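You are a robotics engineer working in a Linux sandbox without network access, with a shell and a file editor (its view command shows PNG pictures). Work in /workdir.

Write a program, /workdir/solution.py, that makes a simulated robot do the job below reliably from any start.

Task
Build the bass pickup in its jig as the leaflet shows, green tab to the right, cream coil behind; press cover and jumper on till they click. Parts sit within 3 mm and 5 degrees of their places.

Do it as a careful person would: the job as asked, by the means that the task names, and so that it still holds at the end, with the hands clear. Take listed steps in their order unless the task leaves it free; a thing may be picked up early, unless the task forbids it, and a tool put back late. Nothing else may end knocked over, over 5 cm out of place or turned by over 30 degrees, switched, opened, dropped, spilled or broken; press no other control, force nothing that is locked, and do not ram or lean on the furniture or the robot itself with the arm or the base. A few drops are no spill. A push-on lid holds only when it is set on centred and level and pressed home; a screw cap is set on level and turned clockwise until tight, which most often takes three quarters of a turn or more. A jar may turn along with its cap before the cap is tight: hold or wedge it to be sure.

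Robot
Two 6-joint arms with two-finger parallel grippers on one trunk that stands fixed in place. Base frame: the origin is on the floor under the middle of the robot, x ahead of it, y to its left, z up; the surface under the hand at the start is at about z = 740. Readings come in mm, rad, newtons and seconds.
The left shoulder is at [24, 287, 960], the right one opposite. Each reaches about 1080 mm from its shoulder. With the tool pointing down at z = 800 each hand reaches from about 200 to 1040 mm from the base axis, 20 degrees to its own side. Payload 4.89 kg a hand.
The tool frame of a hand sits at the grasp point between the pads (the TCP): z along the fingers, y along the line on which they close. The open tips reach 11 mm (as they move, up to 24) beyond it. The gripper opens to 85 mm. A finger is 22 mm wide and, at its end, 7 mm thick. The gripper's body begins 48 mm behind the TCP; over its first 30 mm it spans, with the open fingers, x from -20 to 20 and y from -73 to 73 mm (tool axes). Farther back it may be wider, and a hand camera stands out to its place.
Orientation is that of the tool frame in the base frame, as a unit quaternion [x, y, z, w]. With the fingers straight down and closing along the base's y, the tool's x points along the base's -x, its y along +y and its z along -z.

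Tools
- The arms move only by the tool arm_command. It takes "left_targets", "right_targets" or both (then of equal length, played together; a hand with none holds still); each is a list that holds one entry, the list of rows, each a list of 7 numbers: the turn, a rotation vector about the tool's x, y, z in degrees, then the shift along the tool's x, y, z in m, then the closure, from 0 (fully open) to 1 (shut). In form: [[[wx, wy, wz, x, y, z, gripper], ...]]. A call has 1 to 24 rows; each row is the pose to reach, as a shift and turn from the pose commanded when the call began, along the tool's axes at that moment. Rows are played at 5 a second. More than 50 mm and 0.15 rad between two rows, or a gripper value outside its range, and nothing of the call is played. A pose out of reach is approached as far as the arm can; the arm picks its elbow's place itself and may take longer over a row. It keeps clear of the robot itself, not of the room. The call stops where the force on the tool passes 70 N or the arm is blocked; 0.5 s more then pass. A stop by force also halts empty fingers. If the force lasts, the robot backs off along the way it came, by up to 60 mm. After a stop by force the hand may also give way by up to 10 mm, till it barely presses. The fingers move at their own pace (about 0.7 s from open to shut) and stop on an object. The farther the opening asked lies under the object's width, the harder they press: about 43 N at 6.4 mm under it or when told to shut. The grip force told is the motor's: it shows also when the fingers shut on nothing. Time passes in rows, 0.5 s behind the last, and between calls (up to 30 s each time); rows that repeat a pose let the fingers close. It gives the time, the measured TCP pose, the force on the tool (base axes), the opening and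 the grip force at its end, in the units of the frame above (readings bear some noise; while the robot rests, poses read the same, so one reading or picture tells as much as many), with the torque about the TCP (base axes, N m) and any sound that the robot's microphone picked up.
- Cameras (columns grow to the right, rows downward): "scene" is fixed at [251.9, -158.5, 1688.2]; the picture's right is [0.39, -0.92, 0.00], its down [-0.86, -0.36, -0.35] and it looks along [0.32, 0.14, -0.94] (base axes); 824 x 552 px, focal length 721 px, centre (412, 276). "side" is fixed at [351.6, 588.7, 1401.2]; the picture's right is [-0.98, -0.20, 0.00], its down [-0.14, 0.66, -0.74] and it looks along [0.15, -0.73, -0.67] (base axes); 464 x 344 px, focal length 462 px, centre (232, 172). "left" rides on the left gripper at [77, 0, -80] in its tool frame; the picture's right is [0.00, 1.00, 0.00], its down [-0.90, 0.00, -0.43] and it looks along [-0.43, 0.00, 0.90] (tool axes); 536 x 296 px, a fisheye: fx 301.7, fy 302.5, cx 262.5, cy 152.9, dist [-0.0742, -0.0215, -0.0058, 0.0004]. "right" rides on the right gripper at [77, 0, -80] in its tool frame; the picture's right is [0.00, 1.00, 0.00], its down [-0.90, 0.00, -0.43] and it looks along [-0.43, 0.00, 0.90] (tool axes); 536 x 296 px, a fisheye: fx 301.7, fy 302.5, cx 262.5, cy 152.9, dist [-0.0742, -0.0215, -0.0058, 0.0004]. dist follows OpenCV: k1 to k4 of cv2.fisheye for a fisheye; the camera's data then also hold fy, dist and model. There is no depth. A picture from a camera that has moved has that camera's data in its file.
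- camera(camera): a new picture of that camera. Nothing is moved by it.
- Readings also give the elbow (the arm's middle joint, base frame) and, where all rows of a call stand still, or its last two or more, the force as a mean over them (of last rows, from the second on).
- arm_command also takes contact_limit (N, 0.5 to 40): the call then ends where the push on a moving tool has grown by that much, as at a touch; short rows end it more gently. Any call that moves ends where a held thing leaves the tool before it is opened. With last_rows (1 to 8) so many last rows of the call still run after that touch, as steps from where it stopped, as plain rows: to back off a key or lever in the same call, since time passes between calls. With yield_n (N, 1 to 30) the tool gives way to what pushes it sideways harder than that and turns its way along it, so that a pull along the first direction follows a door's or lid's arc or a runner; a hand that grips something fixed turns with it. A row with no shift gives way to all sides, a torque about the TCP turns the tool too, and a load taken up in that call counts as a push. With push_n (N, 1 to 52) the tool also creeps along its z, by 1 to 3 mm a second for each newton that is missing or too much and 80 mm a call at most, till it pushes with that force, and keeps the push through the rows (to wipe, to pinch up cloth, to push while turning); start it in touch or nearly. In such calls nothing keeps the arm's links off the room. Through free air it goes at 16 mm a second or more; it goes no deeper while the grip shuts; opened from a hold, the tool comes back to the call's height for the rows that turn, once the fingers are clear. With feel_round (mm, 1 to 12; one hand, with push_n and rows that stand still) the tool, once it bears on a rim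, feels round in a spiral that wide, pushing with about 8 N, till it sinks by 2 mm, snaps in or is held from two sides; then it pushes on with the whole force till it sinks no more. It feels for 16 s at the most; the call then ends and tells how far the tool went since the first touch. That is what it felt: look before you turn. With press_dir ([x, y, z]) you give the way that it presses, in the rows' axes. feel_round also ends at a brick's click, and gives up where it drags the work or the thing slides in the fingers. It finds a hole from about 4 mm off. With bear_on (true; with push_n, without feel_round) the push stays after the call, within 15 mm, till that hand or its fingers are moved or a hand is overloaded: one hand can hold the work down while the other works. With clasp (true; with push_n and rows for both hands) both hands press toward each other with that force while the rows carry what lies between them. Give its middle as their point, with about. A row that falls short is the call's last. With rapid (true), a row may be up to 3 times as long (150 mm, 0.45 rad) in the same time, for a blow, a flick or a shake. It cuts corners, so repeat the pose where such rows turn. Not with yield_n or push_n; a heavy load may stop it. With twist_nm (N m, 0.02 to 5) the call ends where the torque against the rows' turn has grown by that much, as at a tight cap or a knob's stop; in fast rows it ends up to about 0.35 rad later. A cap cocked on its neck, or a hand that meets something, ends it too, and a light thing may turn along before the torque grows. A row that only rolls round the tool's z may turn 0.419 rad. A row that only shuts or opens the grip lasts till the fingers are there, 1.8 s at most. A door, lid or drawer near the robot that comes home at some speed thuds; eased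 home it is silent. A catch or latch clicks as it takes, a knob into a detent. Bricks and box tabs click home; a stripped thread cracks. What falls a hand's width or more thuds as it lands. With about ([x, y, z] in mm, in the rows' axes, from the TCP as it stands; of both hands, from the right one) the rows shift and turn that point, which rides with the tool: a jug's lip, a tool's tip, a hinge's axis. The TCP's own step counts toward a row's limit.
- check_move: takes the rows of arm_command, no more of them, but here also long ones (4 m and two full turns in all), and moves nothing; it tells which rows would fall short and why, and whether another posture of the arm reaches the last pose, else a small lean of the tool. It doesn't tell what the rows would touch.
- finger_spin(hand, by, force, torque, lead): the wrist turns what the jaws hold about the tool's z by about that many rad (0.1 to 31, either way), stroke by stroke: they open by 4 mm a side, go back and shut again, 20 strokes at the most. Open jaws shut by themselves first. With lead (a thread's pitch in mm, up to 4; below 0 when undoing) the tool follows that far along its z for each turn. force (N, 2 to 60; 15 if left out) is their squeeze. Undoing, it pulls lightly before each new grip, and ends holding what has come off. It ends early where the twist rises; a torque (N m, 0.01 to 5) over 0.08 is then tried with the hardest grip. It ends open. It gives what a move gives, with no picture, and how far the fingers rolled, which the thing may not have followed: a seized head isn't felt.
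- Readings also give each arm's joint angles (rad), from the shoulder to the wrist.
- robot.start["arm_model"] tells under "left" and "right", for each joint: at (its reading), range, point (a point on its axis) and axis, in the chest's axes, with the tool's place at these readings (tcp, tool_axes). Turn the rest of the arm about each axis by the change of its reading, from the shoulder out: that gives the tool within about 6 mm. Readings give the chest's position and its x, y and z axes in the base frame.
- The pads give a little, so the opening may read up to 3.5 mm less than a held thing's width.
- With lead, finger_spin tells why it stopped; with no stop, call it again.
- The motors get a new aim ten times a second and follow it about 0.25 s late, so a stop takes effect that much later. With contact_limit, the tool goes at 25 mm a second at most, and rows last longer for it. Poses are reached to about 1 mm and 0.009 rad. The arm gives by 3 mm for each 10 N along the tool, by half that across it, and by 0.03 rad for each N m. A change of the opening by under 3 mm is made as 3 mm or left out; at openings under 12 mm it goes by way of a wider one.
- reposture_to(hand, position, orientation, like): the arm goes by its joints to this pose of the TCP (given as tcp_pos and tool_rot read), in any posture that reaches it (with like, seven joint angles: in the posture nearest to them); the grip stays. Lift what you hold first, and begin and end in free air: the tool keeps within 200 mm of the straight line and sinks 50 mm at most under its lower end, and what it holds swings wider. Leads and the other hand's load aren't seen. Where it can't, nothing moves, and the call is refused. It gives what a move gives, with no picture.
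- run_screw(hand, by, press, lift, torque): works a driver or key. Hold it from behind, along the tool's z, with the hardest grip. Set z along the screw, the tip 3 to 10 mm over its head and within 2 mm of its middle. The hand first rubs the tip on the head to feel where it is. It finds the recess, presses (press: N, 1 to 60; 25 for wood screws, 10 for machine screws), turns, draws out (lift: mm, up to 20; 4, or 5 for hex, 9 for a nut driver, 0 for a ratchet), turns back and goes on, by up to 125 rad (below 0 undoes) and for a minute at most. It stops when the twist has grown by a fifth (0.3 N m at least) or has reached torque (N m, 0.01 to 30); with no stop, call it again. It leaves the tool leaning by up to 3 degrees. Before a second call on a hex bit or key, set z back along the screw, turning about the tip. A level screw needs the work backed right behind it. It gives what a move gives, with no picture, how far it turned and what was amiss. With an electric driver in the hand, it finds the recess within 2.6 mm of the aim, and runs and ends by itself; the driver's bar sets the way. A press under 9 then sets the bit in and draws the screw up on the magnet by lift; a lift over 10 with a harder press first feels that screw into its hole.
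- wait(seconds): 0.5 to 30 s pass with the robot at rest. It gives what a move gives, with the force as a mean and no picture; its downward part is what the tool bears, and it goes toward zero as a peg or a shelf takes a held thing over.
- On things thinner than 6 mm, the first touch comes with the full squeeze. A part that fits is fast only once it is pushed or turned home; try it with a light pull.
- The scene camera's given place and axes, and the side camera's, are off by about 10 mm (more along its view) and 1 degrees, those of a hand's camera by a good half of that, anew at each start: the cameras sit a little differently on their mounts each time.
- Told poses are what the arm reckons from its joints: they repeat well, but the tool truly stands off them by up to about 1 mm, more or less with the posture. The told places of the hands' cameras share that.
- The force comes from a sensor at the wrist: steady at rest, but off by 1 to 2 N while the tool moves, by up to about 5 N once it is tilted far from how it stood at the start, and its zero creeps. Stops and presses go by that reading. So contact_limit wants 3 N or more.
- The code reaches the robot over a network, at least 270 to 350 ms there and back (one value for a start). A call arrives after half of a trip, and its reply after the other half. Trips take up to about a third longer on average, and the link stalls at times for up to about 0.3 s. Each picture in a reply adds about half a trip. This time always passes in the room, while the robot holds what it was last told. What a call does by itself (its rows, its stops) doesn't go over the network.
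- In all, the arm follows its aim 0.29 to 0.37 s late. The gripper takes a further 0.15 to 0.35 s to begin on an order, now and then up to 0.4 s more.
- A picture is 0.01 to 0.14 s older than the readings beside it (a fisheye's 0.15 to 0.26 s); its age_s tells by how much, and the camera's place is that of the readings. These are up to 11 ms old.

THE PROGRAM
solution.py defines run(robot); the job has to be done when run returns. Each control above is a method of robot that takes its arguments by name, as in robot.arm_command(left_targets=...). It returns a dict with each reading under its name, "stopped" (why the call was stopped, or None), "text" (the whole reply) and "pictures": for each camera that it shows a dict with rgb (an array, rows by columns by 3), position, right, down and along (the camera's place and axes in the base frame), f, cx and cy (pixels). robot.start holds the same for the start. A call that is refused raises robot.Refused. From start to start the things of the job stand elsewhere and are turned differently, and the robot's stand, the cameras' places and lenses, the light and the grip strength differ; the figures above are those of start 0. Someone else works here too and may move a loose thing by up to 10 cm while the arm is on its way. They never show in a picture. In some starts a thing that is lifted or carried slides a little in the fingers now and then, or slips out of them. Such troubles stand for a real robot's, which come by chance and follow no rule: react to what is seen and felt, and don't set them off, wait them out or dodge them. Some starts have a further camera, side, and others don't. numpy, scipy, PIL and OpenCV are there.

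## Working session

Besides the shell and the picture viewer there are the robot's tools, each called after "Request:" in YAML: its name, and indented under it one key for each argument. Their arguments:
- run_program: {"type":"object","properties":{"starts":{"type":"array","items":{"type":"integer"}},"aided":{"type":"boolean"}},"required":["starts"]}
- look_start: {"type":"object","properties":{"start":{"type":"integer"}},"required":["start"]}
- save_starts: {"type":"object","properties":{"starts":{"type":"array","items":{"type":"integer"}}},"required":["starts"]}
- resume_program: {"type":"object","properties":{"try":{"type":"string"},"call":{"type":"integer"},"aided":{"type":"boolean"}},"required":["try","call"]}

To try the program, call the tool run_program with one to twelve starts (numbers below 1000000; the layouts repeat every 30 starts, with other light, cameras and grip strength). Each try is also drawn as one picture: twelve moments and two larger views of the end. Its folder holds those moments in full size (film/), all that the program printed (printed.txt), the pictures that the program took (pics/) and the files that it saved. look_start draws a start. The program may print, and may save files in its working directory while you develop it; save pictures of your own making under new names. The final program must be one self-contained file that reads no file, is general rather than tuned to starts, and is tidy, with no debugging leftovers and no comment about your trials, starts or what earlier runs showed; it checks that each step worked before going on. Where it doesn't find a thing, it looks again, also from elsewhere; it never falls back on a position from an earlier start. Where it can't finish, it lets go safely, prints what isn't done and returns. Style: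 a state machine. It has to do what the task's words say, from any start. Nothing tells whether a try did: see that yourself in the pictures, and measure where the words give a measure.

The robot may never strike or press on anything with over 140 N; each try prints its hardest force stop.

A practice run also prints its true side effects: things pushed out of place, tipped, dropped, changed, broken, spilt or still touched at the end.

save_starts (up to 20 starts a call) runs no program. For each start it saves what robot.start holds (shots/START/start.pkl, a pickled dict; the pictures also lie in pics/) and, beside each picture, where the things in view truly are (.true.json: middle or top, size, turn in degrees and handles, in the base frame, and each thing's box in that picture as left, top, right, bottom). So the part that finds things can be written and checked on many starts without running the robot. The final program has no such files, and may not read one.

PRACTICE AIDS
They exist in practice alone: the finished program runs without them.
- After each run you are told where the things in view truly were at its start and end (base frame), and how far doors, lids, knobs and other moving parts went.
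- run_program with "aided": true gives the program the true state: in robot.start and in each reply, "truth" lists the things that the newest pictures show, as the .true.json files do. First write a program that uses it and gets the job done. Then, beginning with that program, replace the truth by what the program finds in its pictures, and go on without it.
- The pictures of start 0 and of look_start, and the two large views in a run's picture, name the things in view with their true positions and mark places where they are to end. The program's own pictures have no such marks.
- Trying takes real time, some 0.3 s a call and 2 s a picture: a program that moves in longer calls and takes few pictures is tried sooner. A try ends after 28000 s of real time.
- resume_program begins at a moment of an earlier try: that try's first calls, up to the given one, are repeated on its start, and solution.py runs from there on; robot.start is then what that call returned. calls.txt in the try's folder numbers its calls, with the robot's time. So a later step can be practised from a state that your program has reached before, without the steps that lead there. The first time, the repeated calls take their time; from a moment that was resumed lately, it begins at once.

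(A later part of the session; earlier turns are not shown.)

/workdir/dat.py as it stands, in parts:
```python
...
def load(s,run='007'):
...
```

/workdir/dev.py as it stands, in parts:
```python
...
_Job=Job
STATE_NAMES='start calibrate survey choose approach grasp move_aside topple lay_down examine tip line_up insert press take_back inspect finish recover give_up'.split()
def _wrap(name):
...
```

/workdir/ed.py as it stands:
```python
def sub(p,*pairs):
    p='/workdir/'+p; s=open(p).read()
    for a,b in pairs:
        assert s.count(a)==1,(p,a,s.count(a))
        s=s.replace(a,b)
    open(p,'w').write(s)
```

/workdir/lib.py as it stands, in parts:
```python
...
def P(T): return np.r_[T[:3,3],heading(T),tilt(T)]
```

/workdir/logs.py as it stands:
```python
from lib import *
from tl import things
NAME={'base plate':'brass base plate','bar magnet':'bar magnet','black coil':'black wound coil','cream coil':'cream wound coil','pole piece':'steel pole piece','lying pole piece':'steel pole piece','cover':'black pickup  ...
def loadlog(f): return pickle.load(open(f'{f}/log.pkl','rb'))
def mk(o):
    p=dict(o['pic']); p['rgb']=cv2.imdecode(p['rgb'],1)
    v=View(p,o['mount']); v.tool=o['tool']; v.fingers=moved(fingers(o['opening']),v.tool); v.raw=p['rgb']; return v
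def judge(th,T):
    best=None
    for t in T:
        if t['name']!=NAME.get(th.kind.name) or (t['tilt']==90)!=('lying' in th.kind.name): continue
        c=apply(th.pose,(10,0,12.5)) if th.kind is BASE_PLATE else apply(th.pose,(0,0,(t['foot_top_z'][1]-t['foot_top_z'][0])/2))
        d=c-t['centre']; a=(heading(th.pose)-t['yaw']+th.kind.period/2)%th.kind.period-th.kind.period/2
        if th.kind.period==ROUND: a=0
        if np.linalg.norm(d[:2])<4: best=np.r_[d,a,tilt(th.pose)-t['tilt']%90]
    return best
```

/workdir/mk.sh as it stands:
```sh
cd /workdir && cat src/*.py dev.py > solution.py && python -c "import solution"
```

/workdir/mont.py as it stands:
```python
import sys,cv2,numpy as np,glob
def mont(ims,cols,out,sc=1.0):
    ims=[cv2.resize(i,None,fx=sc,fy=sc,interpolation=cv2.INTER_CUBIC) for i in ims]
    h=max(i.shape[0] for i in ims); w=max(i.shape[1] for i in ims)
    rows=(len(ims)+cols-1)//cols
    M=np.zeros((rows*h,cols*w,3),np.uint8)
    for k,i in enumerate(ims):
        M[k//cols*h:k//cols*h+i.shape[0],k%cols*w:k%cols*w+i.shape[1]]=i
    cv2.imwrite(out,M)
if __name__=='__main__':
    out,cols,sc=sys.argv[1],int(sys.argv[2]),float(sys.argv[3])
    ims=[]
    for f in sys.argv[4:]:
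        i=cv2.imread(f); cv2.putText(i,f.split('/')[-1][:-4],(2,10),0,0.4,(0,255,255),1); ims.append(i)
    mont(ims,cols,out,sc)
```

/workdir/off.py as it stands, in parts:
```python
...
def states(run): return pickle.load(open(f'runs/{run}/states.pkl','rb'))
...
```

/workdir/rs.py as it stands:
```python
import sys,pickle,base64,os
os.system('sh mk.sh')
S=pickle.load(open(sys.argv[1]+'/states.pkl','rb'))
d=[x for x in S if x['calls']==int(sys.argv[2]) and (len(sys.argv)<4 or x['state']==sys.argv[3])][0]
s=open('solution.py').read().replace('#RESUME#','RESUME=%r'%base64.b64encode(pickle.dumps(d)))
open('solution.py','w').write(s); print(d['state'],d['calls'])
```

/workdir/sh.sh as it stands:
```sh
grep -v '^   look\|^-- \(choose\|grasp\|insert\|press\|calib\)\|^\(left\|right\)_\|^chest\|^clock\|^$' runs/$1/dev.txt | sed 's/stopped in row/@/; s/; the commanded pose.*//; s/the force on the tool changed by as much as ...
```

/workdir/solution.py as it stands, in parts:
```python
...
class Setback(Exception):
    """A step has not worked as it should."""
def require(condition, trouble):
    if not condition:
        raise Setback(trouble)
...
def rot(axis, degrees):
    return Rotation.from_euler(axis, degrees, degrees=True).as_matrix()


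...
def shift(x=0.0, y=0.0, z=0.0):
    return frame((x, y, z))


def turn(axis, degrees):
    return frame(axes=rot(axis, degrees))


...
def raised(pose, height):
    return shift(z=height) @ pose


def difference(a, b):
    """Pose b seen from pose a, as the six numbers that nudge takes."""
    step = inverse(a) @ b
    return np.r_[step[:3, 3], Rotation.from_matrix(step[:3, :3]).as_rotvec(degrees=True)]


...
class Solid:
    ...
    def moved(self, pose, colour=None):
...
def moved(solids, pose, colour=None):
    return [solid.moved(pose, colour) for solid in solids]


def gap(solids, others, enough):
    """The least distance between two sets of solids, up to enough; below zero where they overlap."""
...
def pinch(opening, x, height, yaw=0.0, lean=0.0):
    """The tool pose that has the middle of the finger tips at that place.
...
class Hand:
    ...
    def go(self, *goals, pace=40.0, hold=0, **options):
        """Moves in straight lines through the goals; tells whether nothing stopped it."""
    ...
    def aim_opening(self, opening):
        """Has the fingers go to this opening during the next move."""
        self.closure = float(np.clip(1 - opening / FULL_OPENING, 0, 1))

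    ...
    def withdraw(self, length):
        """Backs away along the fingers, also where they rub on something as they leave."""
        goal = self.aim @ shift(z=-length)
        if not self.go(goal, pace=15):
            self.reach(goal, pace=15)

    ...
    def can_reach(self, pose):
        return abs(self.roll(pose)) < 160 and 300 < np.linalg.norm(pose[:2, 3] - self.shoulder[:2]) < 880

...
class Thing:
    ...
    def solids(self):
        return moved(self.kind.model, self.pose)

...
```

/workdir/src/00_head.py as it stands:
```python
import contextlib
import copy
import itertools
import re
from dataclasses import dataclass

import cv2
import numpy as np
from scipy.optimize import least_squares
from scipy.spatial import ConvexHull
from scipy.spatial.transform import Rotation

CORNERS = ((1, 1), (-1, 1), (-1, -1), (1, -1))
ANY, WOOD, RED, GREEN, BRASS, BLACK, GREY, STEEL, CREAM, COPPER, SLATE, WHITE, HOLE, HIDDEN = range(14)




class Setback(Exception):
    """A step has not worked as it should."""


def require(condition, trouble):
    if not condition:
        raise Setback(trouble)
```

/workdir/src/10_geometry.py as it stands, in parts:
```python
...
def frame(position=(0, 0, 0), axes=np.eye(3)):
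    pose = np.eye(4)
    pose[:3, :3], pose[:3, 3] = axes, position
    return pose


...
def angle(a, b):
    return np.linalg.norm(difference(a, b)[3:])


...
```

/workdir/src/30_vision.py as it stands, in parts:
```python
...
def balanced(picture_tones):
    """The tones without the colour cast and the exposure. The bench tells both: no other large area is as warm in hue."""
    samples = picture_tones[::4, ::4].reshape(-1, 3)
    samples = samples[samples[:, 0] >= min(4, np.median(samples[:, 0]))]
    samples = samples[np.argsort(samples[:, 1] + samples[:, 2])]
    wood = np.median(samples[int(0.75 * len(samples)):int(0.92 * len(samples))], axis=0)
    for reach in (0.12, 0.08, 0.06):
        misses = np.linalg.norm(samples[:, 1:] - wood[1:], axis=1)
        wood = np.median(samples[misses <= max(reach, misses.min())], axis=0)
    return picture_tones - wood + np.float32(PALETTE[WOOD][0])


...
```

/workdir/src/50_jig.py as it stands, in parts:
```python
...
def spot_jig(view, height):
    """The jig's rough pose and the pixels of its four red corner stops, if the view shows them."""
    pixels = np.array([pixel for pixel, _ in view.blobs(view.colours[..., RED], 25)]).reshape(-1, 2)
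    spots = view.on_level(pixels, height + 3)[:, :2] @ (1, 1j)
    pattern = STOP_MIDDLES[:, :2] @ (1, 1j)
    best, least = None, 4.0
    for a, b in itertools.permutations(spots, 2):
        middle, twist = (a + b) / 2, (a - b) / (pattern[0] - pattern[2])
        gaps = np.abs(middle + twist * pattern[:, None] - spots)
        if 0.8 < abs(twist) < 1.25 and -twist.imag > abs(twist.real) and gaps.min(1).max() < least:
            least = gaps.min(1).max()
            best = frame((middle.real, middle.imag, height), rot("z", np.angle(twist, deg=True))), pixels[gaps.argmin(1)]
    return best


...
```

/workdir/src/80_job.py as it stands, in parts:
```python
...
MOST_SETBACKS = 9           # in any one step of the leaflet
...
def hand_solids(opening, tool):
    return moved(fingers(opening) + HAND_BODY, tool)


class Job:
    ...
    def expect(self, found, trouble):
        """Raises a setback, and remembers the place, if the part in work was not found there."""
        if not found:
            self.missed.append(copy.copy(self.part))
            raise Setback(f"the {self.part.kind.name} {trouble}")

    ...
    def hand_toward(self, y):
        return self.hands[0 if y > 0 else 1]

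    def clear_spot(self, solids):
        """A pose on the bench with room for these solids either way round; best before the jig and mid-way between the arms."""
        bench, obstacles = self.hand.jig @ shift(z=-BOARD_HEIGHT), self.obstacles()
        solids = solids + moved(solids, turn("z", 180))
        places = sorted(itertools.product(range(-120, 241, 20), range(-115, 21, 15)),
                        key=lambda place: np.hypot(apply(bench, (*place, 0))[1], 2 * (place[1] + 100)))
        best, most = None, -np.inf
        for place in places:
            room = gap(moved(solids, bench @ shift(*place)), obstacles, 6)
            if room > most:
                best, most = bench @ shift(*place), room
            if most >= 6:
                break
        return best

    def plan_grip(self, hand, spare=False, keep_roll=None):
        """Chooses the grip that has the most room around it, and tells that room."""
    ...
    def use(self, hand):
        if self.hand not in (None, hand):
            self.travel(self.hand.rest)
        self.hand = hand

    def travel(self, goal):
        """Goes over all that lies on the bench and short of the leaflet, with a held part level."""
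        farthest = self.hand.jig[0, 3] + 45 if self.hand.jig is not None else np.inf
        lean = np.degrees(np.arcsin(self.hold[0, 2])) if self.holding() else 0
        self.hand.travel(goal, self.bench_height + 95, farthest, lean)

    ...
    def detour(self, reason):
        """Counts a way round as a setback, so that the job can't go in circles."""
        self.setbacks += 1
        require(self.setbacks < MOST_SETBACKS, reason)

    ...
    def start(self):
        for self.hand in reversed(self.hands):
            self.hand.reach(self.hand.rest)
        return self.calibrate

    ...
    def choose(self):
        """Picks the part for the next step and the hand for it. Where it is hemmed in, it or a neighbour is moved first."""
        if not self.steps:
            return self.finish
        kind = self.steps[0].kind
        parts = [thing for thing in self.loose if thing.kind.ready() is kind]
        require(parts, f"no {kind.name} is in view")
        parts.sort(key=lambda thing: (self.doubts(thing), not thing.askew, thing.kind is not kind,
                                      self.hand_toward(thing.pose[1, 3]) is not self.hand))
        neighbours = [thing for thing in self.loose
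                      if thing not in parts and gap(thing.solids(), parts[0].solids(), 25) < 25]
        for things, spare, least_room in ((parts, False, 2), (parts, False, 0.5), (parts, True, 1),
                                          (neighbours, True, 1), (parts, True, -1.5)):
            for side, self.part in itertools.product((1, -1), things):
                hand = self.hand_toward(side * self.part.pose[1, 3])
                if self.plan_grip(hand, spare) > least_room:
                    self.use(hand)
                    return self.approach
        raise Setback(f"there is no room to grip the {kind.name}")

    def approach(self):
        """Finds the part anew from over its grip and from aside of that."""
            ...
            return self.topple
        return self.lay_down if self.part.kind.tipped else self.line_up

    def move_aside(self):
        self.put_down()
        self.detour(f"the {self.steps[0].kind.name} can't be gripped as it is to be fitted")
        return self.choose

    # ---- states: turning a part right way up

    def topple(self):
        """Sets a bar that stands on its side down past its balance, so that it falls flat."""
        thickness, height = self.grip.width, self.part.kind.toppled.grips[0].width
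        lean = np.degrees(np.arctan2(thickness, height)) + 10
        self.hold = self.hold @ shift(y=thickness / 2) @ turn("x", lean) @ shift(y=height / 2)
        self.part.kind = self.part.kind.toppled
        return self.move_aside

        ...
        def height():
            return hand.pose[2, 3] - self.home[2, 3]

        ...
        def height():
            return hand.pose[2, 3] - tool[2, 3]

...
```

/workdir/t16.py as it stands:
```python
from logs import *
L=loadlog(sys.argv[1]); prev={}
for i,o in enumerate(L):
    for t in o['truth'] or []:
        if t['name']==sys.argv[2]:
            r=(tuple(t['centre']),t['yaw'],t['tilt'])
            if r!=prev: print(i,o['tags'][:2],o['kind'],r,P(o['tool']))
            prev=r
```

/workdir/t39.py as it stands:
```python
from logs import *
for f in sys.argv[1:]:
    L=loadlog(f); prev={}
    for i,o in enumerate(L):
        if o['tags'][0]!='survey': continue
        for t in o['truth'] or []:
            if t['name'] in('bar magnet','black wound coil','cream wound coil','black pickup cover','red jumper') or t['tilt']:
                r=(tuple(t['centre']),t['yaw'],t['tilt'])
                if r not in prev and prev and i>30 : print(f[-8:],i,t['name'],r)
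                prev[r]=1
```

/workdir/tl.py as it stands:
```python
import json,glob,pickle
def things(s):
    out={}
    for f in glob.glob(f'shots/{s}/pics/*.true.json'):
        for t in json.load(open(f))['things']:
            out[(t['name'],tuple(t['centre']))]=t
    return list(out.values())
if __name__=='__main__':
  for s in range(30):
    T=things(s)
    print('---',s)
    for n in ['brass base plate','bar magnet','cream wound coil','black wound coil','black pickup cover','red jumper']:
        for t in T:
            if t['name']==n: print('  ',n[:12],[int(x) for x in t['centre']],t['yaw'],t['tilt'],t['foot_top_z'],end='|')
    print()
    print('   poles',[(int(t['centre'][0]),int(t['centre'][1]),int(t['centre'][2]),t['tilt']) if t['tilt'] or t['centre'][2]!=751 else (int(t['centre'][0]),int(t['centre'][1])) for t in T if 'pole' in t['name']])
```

```bash
cd /workdir; for s in 61 62; do echo == $s; grep -A400 "drop on ass" runs/026_start$s/dev.txt | grep "^drop\|^found\|^Setback\|Detour\|^refine.*\(jumper\|cover\|coil\|magn\)" | grep -v TEST | sed 's/\(, pole  0\.[5-9].\)//g' | cut -c1-130 | head -46; done; python3 t39.py runs/026_start6[12] | grep -v "759.0\|768.0"
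```

```text
== 61
drop on assembly [-17.73  30.74  13.22]
found lying 0.68, bar m 0.58, cream 0.53, black 0.50, cover 0.44
refine bar magnet [-0.12 -0.27 -0.59  0.   -0.   -0.01] 0.92
Detour the bar magnet can't be gripped as it is to be fitted
refine bar magnet [ 0.29  0.09 -0.04  0.01 -0.02  0.09] 0.93
refine black coil [ 0.28  0.23  0.03 -0.   -0.    0.03] 0.87
drop on assembly [-33.32  24.57 -33.58]
found lying 0.68, cream 0.53, cover 0.49, black 0.23
refine black coil [ 1.35 -0.1  -2.99  0.    0.   -0.02] 0.39
Setback: the black coil has slid in the fingers
refine black coil [ 0.27  0.24  0.82 -0.01  0.01  1.39] 0.85
refine cream coil [ 0.11  0.97  0.47  0.   -0.    0.1 ] 0.89
drop on assembly [  3.62 -11.44 -12.06]
found lying 0.68, cover 0.45, cream| 0.22, lying 0.52
refine cream coil on its side [ 5.02 -0.72  0.1   0.   -0.   -0.27] 0.51
Detour the cream coil can't be gripped as it is to be fitted
Setback: row 1 steps farther than a row can; nothing moved
found lying 0.67, cream 0.61, cover 0.45, lying 0.43
refine cream coil [ 0.61  0.38 -0.23 -0.   -0.   -0.02] 0.88
drop on assembly [42.65 -8.51 55.42]
found lying 0.66, cover 0.48, lying 0.65, lying 0.54
drop on assembly [ 14.02 -14.15   3.86]
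found lying 0.73, cover 0.44, lying 0.64, lying 0.52
refine cover [-0.16 -0.27 -0.31  0.   -0.    0.05] 0.84
drop on assembly [-11.2   15.78 -46.27]
found lying 0.69
found cover 0.48 [-51.54  36.06  20.13 133.95  23.5 ]
refine cover [ 0.12 -0.46 -0.07 -0.64 -0.05 -0.08] 0.78
Detour the cover can't be gripped as it is to be fitted
refine cover [-1.06 -0.62  0.67 -0.01  0.02  0.38] 0.93
refine lying jumper [ 0.25  0.18 -0.1  -0.    0.   -0.27] 0.35
refine lying jumper [-0.06 -0.73 -0.1   0.    0.   -1.63] 0.35
refine jumper on edge [ 1.3   0.05 -0.1  -0.    0.   -0.18] 0.28
refine jumper on edge [-1.3   0.09 -0.1   0.    0.    0.16] 0.23
Setback: the lying jumper is not at its place
found lying 0.58
refine lying jumper [ 0.07 -0.45  0.77  0.    0.    3.17] 0.76
refine lying jumper [-1.1  -0.51  0.79 -0.    0.    1.64] 0.60
refine jumper on edge [-1.04 -4.19  9.17  0.    0.    2.38] 0.51
refine jumper on edge [-1.72 -0.02  0.79 -0.    0.    2.93] 0.74
refine lying jumper [ 1.03 -0.18 -0.06 -0.   -0.01  0.13] 0.90
refine lying jumper [-0.72 -1.42  0.02 -0.    0.    0.25] 0.61
refine jumper on edge [ 2.94 -0.32 -0.03 -0.   -0.    1.25] 0.59
refine jumper on edge [ 1.12 -1.46 -0.01 -0.    0.    1.22] 0.42
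refine lying jumper [ 0.23  0.39 -0.03  0.    0.   -0.14] 0.92
refine lying jumper [ 0.85 -0.61  0.01  0.01 -0.    0.06] 0.58
== 62
drop on assembly [ 2.45  5.73 50.88]
found lying 0.75, cover 0.69, cream 0.63, black 0.52
found bar m 0.62 [-2.56  9.95 16.62 43.93  6.29]
refine bar magnet [ 1.65 -0.17 -3.14  0.64 -4.39  0.4 ] 0.89
Setback: the fingers met something on their way to the bar magnet
found lying 0.66, cover 0.65, cream 0.59, black 0.53
found bar m 0.60 [-1.67  9.76 16.4  43.93  9.2 ]
refine bar magnet [-0.45  0.1   0.53  5.56 -1.33  0.  ] 0.89
Detour the bar magnet can't be gripped as it is to be fitted
refine bar magnet [ 0.49 -0.02  0.01 -0.    0.   -0.53] 0.97
refine black coil [ 0.12  0.02  0.07 -0.   -0.   -0.11] 0.90
drop on assembly [ 40.81 -19.35 -29.7 ]
found lying 0.71, cover 0.68, cream 0.60, black 0.50
refine black coil [ 0.16 -0.25  0.25 -0.   -0.01 -0.  ] 0.76
refine cream coil [ 0.49  0.29 -0.09 -0.   -0.    0.11] 0.87
drop on assembly [ 40.14 -31.41 -14.16]
found lying 0.74, cover 0.68, cream 0.63
refine cream coil [-0.19 -0.32  0.18  0.   -0.01  0.  ] 0.90
drop on assembly [-38.36  25.27  51.74]
found cover 0.67, lying 0.65, lying 0.68
drop on assembly [ -1.71 -34.07  14.05]
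found lying 0.70, cover 0.69, lying 0.73
refine cover [ 0.18  0.01 -0.04  0.01 -0.   -0.02] 0.93
drop on assembly [ 3.65 20.2  -7.8 ]
found lying 0.74, cover 0.19
found 
Setback: there is no room to grip the cover
found lying 0.61, cover 0.17
found 
Setback: there is no room to grip the cover
found lying 0.71
found 
Setback: no cover is in view
found lying 0.73, cover 0.20
found 
Setback: there is no room to grip the cover
found lying 0.68, cover 0.17
found 
Setback: there is no room to grip the cover
found lying 0.71
found 
Setback: no cover is in view
found lying 0.77, cover 0.20
found 
Setback: there is no room to grip the cover
found lying 0.61, cover 0.17
_start61 32 bar magnet ((678.0, 32.0, 756.0), -107.0, 180)
_start61 52 black wound coil ((697.0, 35.0, 756.0), -137.0, 14)
_start61 73 cream wound coil ((556.0, 5.0, 751.0), -117.0, 90)
_start61 73 steel pole piece ((537.0, 24.0, 745.0), 70.0, 90)
_start61 87 cream wound coil ((532.0, -153.0, 746.0), -91.0, 0)
_start61 146 steel pole piece ((564.0, -49.0, 745.0), -44.0, 90)
_start61 174 black pickup cover ((675.0, 63.0, 770.0), -136.0, 23)
_start61 194 black pickup cover ((635.0, 10.0, 767.0), 90.0, 0)
_start61 194 red jumper ((720.0, -81.0, 746.0), -89.0, 90)
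_start61 213 red jumper ((636.0, 37.0, 787.0), 126.0, 0)
_start62 84 cream wound coil ((517.0, 31.0, 746.0), -82.0, 0)
_start62 110 steel pole piece ((657.0, 76.0, 745.0), 157.0, 90)
_start62 165 black pickup cover ((670.0, 48.0, 750.0), -91.0, 180)
```

```bash
cd /workdir; grep -B12 -A3 "row 1 steps" runs/026_start61/dev.txt | cut -c1-150; python3 t16.py runs/013_start16 "black pickup cover" | cut -c1-150 | tail -3; python3 - <<'E'
import pickle,numpy as np
exec(open('/workdir/lib.py').read())
S=pickle.load(open('/workdir/runs/026_start61/states.pkl','rb'))
for i,s in enumerate(S):
    if s['state']=='topple':
        for t in S[i:i+6]:
            h=t['hands'][t['hand']]; print(t['state'],t['calls'],h['side'],P(h['aim']),P(h['pose']),h['aim'][:3,2])
E
```

```text
found lying 0.68, cover 0.45, cream| 0.22, pole  0.78, pole  0.74, pole  0.74, pole  0.71, pole  0.69, pole  0.68, pole  0.66, lying 0.52
-- choose cream coil left call 262 t 0
-- approach cream coil on its side left call 262 t 0
   look 85
   look 86
refine cream coil on its side [ 5.02 -0.72  0.1   0.   -0.   -0.27] 0.51
-- grasp cream coil on its side left call 266 t 0
grip 12.10
-- topple cream coil on its side left call 269 t 582
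-- move_aside cream coil left call 269 t 582
Detour the cream coil can't be gripped as it is to be fitted
-- choose cream coil left call 273 t 595
Setback: row 1 steps farther than a row can; nothing moved
-- recover cream coil left call 275 t 597
-- survey cream coil left call 276 t 598
   look 87
76 ['line_up', 'g'] cover ((585.0, 10.0, 810.0), 90.0, 0) [585.28  10.18 826.89  89.68 179.89]
77 ['line_up', 'g'] cover ((586.0, 11.0, 795.0), 90.0, 0) [586.6   10.75 812.51  89.69 179.58]
78 ['survey', 'g'] cover ((585.0, 10.0, 767.0), 90.0, 0) [ 685.65   55.37  924.29 -179.92  175.23]
topple 269 left [557.74   8.23 777.63  63.15 179.84] [557.7    8.1  777.5   63.18 179.74] [-0.  0. -1.]
move_aside 269 left [557.74   8.23 777.63  63.15 179.84] [557.7    8.1  777.5   63.18 179.74] [-0.  0. -1.]
choose 273 left [ 562.67 -149.47  795.63   89.43  140.31] [ 562.7  -149.2   795.4    89.43  140.31] [-0.64  0.01 -0.77]
recover 275 left [ 561.9  -148.8   971.5    89.7   140.41] [ 561.9  -148.8   971.5    89.7   140.41] [-0.64 -0.   -0.77]
survey 276 left [ 562.8  -147.8   972.7    89.78  140.39] [ 562.8  -147.8   972.7    89.78  140.39] [-0.64 -0.   -0.77]
choose 301 right [ 534.53 -245.66  924.15 -179.95  174.94] [ 534.3  -245.6   924.1  -179.88  174.84] [-0.09  0.   -1.  ]
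```

```bash
cd /workdir; python3 - <<'E'
from ed import sub
sub('src/80_job.py',('''                                          (neighbours, True, 1), (parts, True, -1.5)):
''','''                                          (neighbours, True, 1)):
'''),
('''        raise Setback(f"there is no room to grip the {kind.name}")

''','''        self.part = parts[0]
        self.use(self.hand_toward(self.part.pose[1, 3]))
        return self.approach if self.plan_grip(self.hand, True) > -1.5 and self.setbacks % 2 or self.part.askew else self.drag

'''),
('''    # ---- states: turning a part right way up
''','''    def drag(self):
        """Draws a part that is hemmed in into the open, with the shut finger tips pressed on its top."""
        hand, part = self.hand, self.part
        obstacles = [solid for solid in self.obstacles() if solid.rings[1][0, 2] > part.pose[2, 3] + 2]

        def merit(way):
            gaps = [gap(moved(part.solids(), shift(*way * k / 5)), obstacles, 20) for k in range(6)]
            x, y = difference(hand.jig, shift(*way) @ part.pose)[:2]
            off_the_bench = max(0, abs(x) - 230, -190 - y)
            return gaps[-1] + 10 * min(0, min(gaps) - min(gaps[0], 2)) - np.linalg.norm(way) / 30 - off_the_bench

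        way = max((rot("z", degrees) @ part.pose[:3, 0] * length
                   for degrees in range(0, 360, 30) for length in (25, 55, 100)), key=merit)
        tool = max((part.pose @ turn("z", degrees) @ shift(y=aside) @ pinch(0, 0, part.kind.top)
                    for degrees in range(0, 360, 90) for aside in (0, -3, 3)),
                   key=lambda pose: (hand.can_reach(pose), gap(hand_solids(0, pose), obstacles, 4)))
        hand.aim_opening(0)
        self.travel(raised(tool, 25))
        self.expect(not hand.go(raised(tool, -3), pace=2, contact_limit=5), "is not at its place")
        hand.go(shift(*way) @ hand.aim, pace=8, push_n=8)
        hand.aim = hand.pose
        hand.withdraw(30)
        self.detour(f"there is no room to grip the {part.kind.name}")
        return self.survey

    # ---- states: turning a part right way up
'''))
sub('src/80_job.py',('''        self.part = parts[0]
        self.use(self.hand_toward(self.part.pose[1, 3]))
        return self.approach if self.plan_grip(self.hand, True) > -1.5 and self.setbacks % 2 or self.part.askew else self.drag
''','''        self.part = parts[0]
        self.use(self.hand_toward(self.part.pose[1, 3]))
        if self.part.askew or self.setbacks % 3 == 2:
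            require(self.plan_grip(self.hand, True) > -1.5, f"there is no room to grip the {kind.name}")
            return self.approach
        return self.drag
'''))
sub('dev.py',("move_aside topple","move_aside drag topple"))
E
grep -n -A3 "TEST drop" runs/026_start57/dev.txt runs/026_start64/dev.txt | grep survey; cat > stop.py <<'E'
_ch=_Job.choose
def choose(self):
    return None if len(self.built)>@N@ else _ch(self)
_Job.choose=choose
E
C=$(grep -A3 "TEST drop" runs/026_start57/dev.txt | grep survey | sed 's/.*call \([0-9]*\).*/\1/'); python3 rs.py runs/026_start57 $C survey; sed 's/@N@/1/' stop.py >> solution.py
```

```text
runs/026_start57/dev.txt-59--- survey bar magnet left call 93 t 199
runs/026_start64/dev.txt-59--- survey bar magnet left call 93 t 204
survey 93
```

Request:
resume_program:
  try: "026_start57"
  call: 93
  aided: true

```text
start 57: the program ran to its end; ended at 363 s after 76 calls; force stops 0; side effects: none; picture: runs/027_start57/film.png
truly, at the start (base frame, mm): brass base plate middle [552.0, 194.0, 763.0], turned -89.0 degrees; bar magnet middle [491.0, 196.0, 753.0], turned -90.0 degrees; cream wound coil middle [664.0, -189.0, 746.0], turned -81.0 degrees; black wound coil middle [596.0, -152.0, 746.0], turned -88.0 degrees; steel pole piece middle [570.0, -96.0, 745.0], turned 4.0 degrees; steel pole piece middle [659.0, -112.0, 751.0], turned -62.0 degrees; steel pole piece middle [475.0, -45.0, 751.0], turned -54.0 degrees; steel pole piece middle [506.0, -155.0, 751.0], turned 162.0 degrees; steel pole piece middle [352.0, -103.0, 751.0], turned -154.0 degrees; steel pole piece middle [518.0, -94.0, 751.0], turned 140.0 degrees; steel pole piece middle [379.0, -74.0, 751.0], turned 37.0 degrees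; steel pole piece middle [554.0, -120.0, 751.0], turned -61.0 degrees; black pickup cover middle [640.0, 201.0, 750.0], turned -94.0 degrees; red jumper middle [440.0, -214.0, 746.0], turned -63.0 degrees; blue wax stick middle [507.0, 367.0, 771.0], turned -90.0 degrees; white polish bottle middle [449.0, 373.0, 788.0], turned -90.0 degrees
truly, at the end (base frame, mm): brass base plate middle [585.0, 0.0, 766.0], turned -90.0 degrees; bar magnet middle [586.0, 10.0, 759.0], turned 90.0 degrees; cream wound coil middle [664.0, -189.0, 746.0], turned -81.0 degrees; black wound coil middle [596.0, -152.0, 746.0], turned -88.0 degrees; steel pole piece middle [570.0, -96.0, 745.0], turned 4.0 degrees; steel pole piece middle [659.0, -112.0, 751.0], turned -62.0 degrees; steel pole piece middle [475.0, -45.0, 751.0], turned -54.0 degrees; steel pole piece middle [506.0, -155.0, 751.0], turned 162.0 degrees; steel pole piece middle [352.0, -103.0, 751.0], turned -154.0 degrees; steel pole piece middle [518.0, -94.0, 751.0], turned 140.0 degrees; steel pole piece middle [379.0, -74.0, 751.0], turned 37.0 degrees; steel pole piece middle [554.0, -120.0, 751.0], turned -61.0 degrees; black pickup cover middle [640.0, 201.0, 750.0], turned -94.0 degrees; red jumper middle [440.0, -214.0, 746.0], turned -63.0 degrees; pickup leaflet middle [796.0, 10.0, 873.0], turned -90.0 degrees; brass bush middle [411.0, -520.0, 757.0], turned -90.0 degrees
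Detour there is no room to grip the bar magnet
```

```bash
cd /workdir; sh sh.sh 027_start57 140; python3 rs.py runs/026_start64 93 survey; sed 's/@N@/1/' stop.py >> solution.py
```

```text
-- survey bar magnet left call 93 t 199
found lying 0.69, cover 0.66, bar m 0.61, cream 0.60, black 0.48, pole  0.79, pole  0.71, pole  0.70, pole  0.69, pole  0.69, pole  0.68, ly
-- drag bar magnet left call 119 t 256
Detour there is no room to grip the bar magnet
-- survey bar magnet left call 123 t 268
found bar m 0.72, lying 0.69, cover 0.59, cream 0.55, black 0.48, pole  0.79, pole  0.72, pole  0.69, pole  0.66, pole  0.65, pole  0.65, po
-- approach bar magnet left call 149 t 325
refine bar magnet [ 0.4  -0.18  0.03  0.   -0.   -0.26] 0.94
grip 11.60
-- line_up bar magnet left call 156 t 341
_hold [-0.33 -0.52 -0.03  0.03 -0.01 -0.13] 0.46
_hold [ 0.07  0.09 -0.05  0.05 -0.02 -0.4 ] 0.75
stack [-0.19 -0.64  0.03  0.    0.    0.05] 0.65
down -0.34 [-0.22  0.01  0.34 -0.   -0.11 -0.26] [-0.8  0.1  2.1] None
touch  -0.11 [ 0.5 -0.2  0. ] False
survey 93
```

Request:
resume_program:
  try: "026_start64"
  call: 93
  aided: true

```text
start 64: the program ran to its end; ended at 399 s after 79 calls; force stops 0; side effects: none; picture: runs/028_start64/film.png
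truly, at the start (base frame, mm): brass base plate middle [507.0, 31.0, 759.0], turned -83.0 degrees; bar magnet middle [553.0, 249.0, 753.0], turned -100.0 degrees; cream wound coil middle [681.0, -97.0, 746.0], turned 103.0 degrees; black wound coil middle [574.0, -146.0, 746.0], turned -91.0 degrees; steel pole piece middle [539.0, 174.0, 751.0], turned -125.0 degrees; steel pole piece middle [528.0, -158.0, 751.0], turned 106.0 degrees; steel pole piece middle [702.0, 312.0, 751.0], turned 122.0 degrees; steel pole piece middle [410.0, -75.0, 751.0], turned 176.0 degrees; steel pole piece middle [618.0, -34.0, 751.0], turned -130.0 degrees; steel pole piece middle [571.0, 171.0, 751.0], turned -155.0 degrees; steel pole piece middle [724.0, 84.0, 751.0], turned 109.0 degrees; steel pole piece middle [597.0, -73.0, 751.0], turned -39.0 degrees; black pickup cover middle [703.0, 240.0, 750.0], turned -91.0 degrees; red jumper middle [510.0, -76.0, 746.0], turned -33.0 degrees; blue wax stick middle [557.0, 417.0, 771.0], turned -90.0 degrees; black paste jar middle [611.0, 423.0, 761.0], turned -90.0 degrees
truly, at the end (base frame, mm): brass base plate middle [635.0, 50.0, 766.0], turned -90.0 degrees; bar magnet middle [634.0, 61.0, 759.0], turned -90.0 degrees; cream wound coil middle [681.0, -97.0, 746.0], turned 103.0 degrees; black wound coil middle [574.0, -146.0, 746.0], turned -91.0 degrees; steel pole piece middle [539.0, 174.0, 751.0], turned -125.0 degrees; steel pole piece middle [528.0, -158.0, 751.0], turned 106.0 degrees; steel pole piece middle [702.0, 312.0, 751.0], turned 122.0 degrees; steel pole piece middle [410.0, -75.0, 751.0], turned 176.0 degrees; steel pole piece middle [618.0, -34.0, 751.0], turned -130.0 degrees; steel pole piece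 middle [571.0, 171.0, 751.0], turned -155.0 degrees; steel pole piece middle [724.0, 84.0, 751.0], turned 109.0 degrees; steel pole piece middle [597.0, -73.0, 751.0], turned -39.0 degrees; black pickup cover middle [703.0, 240.0, 750.0], turned -91.0 degrees; red jumper middle [510.0, -76.0, 746.0], turned -33.0 degrees; pickup leaflet middle [846.0, 76.0, 873.0], turned -89.0 degrees; brass bush middle [461.0, -520.0, 757.0], turned -90.0 degrees
Detour there is no room to grip the bar magnet
```

```bash
cd /workdir; sh sh.sh 028_start64 140; python3 t39.py runs/027* runs/028*; python3 t16.py runs/028_start64 "bar magnet" | cut -c1-100
```

```text
-- survey bar magnet left call 93 t 204
found bar m 0.70, lying 0.70, cover 0.65, cream 0.63, black 0.48, pole  0.81, pole  0.78, pole  0.77, pole  0.77, pole  0.76, pole  0.75, po
-- drag bar magnet left call 119 t 266
Detour there is no room to grip the bar magnet
-- survey bar magnet left call 124 t 282
found lying 0.73, bar m 0.63, cover 0.63, cream 0.60, black 0.45, pole  0.79, pole  0.78, pole  0.77, pole  0.76, pole  0.74, pole  0.73, po
-- approach bar magnet left call 151 t 345
refine bar magnet [ 0.42  0.15 -0.73 -0.   -0.    0.02] 0.92
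grip 11.60
-- line_up bar magnet left call 158 t 361
_hold [ 0.96 -0.15  0.01  0.04 -0.1   0.04] 0.71
_hold [ 0.02 -0.09  0.03  0.02 -0.07  0.08] 0.52
stack [ 0.46  0.04 -0.02  0.    0.    0.  ] 0.78
down 3.55 [ 0.43 -0.15 -3.55 -0.22  0.3  -0.17] [ 0.2  0.2 -0.2] @ 5 (left hand): F
felt -0.25 [ 0.31 -1.24  0.25  0.58 -0.52 -0.65] [ 0.3 -0.8  1.4] @ 6 (left hand): it sank and bears again, or is held from two sides
touch  -0.02 [ 0.3 -0.2  0.5] False
0 ['survey', 'g'] bar magnet ((570.0, 43.0, 742.0), -81.0, 0) [ 735.27  105.09  923.46 -179.98  174.
12 ['survey', 'g'] bar magnet ((551.0, 50.0, 742.0), -79.0, 0) [685.71 165.61 923.28 179.73 174.96]
26 ['line_up', 'g'] bar magnet ((635.0, 61.0, 785.0), -90.0, 1) [634.99  60.96 806.7   90.12 179.76]
27 ['line_up', 'g'] bar magnet ((635.0, 61.0, 771.0), -90.0, 1) [635.43  60.74 792.38  89.64 179.4 ]
```

```bash
cd /workdir; cat > t40.py <<'E'
from logs import *
for f in sys.argv[1:]:
    try: L=loadlog(f)
    except Exception: continue
    prev=None; out=[]
    for i,o in enumerate(L):
        for t in o['truth'] or []:
            if t['name']=='pickup leaflet':
                r=(tuple(t['centre']),t['yaw'])
                if r!=prev: out.append(f"{i} {o['tags'][0]} {o['side'][0]} {o['kind']} {r}")
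                prev=r
    if len(out)>1 or '64' in f: print(f,out)
E
python3 t40.py runs/023_start64 runs/026_* runs/028_* runs/019_* runs/018_*; python3 -c "
from tl import things
print([ (t['name'],t['centre'],t['yaw']) for t in things(4) if 'leaflet' in t['name']])"
```

```text
runs/023_start64 ['1 calibrate l None ((846.0, 76.0, 873.0), -89.0)']
runs/026_start64 ['1 calibrate l None ((846.0, 76.0, 873.0), -89.0)']
runs/028_start64 ['0 survey l bar magnet ((846.0, 76.0, 873.0), -89.0)']
[]
```

```bash
cd /workdir; cat > t40.py <<'E'
from logs import *
for f in sys.argv[1:]:
    try: L=loadlog(f)
    except Exception: continue
    J=[o['jig'] for o in L if o['jig'] is not None]
    T=[t for o in L for t in o['truth'] or [] if t['name']=='pickup leaflet']
    if J and T: print(f[5:].replace('start',''),(np.array(T[0]['centre'][:2])-J[0][:2,3]).round().astype(int),T[0]['yaw'],end='; ')
E
python3 t40.py runs/016_* runs/019_* runs/018_* runs/026_*; echo; python3 - <<'E'
import pickle,json,glob
for s in (4,124,154):
    st=pickle.load(open(f'/workdir/shots/{s}/start.pkl','rb')); print(s,st['left_tcp_pos'],st['right_tcp_pos'],[(t['centre'],t['yaw']) for f in glob.glob(f'/workdir/shots/{s}/pics/*.true.json') for t in json.load(open(f))['things'] if 'pickup leaflet' in t['name']])
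E
```

```text
016_0 [211   0] -90.0; 016_1 [203 -17] -90.0; 016_10 [212   0] -90.0; 016_11 [211   0] -90.0; 016_13 [211   1] -90.0; 016_17 [212   0] -90.0; 016_19 [209   8] -89.0; 016_2 [210   0] -89.0; 016_24 [212   0] -90.0; 016_4 [211  15] -89.0; 016_6 [212   0] -90.0; 016_8 [197  25] -90.0; 019_30 [211  -1] -90.0; 019_31 [203 -16] -90.0; 019_32 [209   0] -89.0; 019_33 [207 -87] -91.0; 019_36 [211   0] -90.0; 019_42 [191  29] -92.0; 019_53 [203   9] -90.0; 019_55 [211   0] -90.0; 019_57 [211   0] -90.0; 019_58 [214  -9] -90.0; 019_59 [201 -27] -89.0; 018_10 [212   0] -90.0; 018_13 [211   1] -90.0; 018_14 [210   0] -90.0; 018_15 [204 -18] -91.0; 018_18 [205   3] -88.0; 018_20 [210   0] -90.0; 018_21 [212 -63] -91.0; 018_22 [205 -24] -90.0; 018_4 [211  15] -89.0; 018_5 [212   0] -90.0; 018_7 [210  -1] -90.0; 018_9 [211   5] -90.0; 026_57 [211   0] -90.0; 026_61 [203 -16] -90.0; 026_62 [210   2] -89.0; 026_64 [211  16] -89.0; 
4 [564.8, 333.1, 1053.9] [538.6, -156.0, 1052.2] []
124 [579.5, 305.5, 991.9] [542.8, -138.9, 1057.3] []
154 [611.3, 450.8, 1063.3] [532.5, -175.6, 1013.5] []
```

```bash
cd /workdir; python3 - <<'E'
from ed import sub
import re,glob
sub('src/80_job.py',("if self.part.askew or self.setbacks % 3 == 2:","if self.part.askew or self.setbacks > MOST_SETBACKS // 2:"),
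('''"""Picks the part for the next step and the hand for it. Where it is hemmed in, it or a neighbour is moved first."""''',
 '''"""Picks the next step's part and the hand for it. Where it is hemmed in, it or a neighbour is moved first."""'''),
('''"""A pose on the bench with room for these solids either way round; best before the jig and mid-way between the arms."""''',
 '''"""A pose on the bench with room for these solids either way round, best before the jig between the arms."""'''))
sub('src/30_vision.py',('''"""The tones without the colour cast and the exposure. The bench tells both: no other large area is as warm in hue."""''',
 '''"""The tones without colour cast and exposure. The bench tells both: no other large area is as warm in hue."""'''))
sub('src/50_jig.py',('''            least = gaps.min(1).max()
            best = frame((middle.real, middle.imag, height), rot("z", np.angle(twist, deg=True))), pixels[gaps.argmin(1)]
''','''            pose = frame((middle.real, middle.imag, height), rot("z", np.angle(twist, deg=True)))
            best, least = (pose, pixels[gaps.argmin(1)]), gaps.min(1).max()
'''))
s=open('src/00_head.py').read()
s='''"""Builds the bass pickup in its jig: plate, magnet, black and cream coil, eight pole pieces, cover and jumper.

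The hand cameras are first measured against the empty jig, and then survey the bench. Each part is found by laying
its model on the colour edges in the pictures, gripped where there is room, stood up if it lies on its side, lined
up over its seat by sight, lowered by feel, and pressed home with the finger tips, which also feel its height.
After a setback the hand gets clear, sets down what it holds, and the bench is surveyed anew.

Lengths are in mm and angles in degrees; a pose is a 4 by 4 matrix.
"""
'''+s
open('src/00_head.py','w').write(s)
for k,f in enumerate(sorted(glob.glob('src/*.py'))):
    s=open(f).read().strip('\n'); s=re.sub(r'\n{4,}','\n\n\n',s)
    open(f,'w').write(('\n\n' if k else '')+s+'\n')
E
cat src/*.py > v/final.py; python3 -m pyflakes v/final.py; python3 -m pycodestyle --max-line-length=120 v/final.py; awk 'length>120{print FILENAME": "FNR": "length}' v/final.py; wc -l v/final.py; python3 - <<'E'
import ast,collections,re
src=open('/workdir/v/final.py').read(); t=ast.parse(src)
names=set()
for n in ast.walk(t):
    if isinstance(n,(ast.FunctionDef,ast.ClassDef)): names.add(n.name)
    if isinstance(n,ast.Name) and isinstance(n.ctx,ast.Store): names.add(n.id)
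    if isinstance(n,ast.Attribute) and isinstance(n.ctx,ast.Store): names.add(n.attr)
print([n for n in names if len(re.findall(r'\b'+n+r'\b',src))<2])
E
sh mk.sh
```

```text
1469 v/final.py
['run']
python3.13: No module named pyflakes
python3.13: No module named pycodestyle
```

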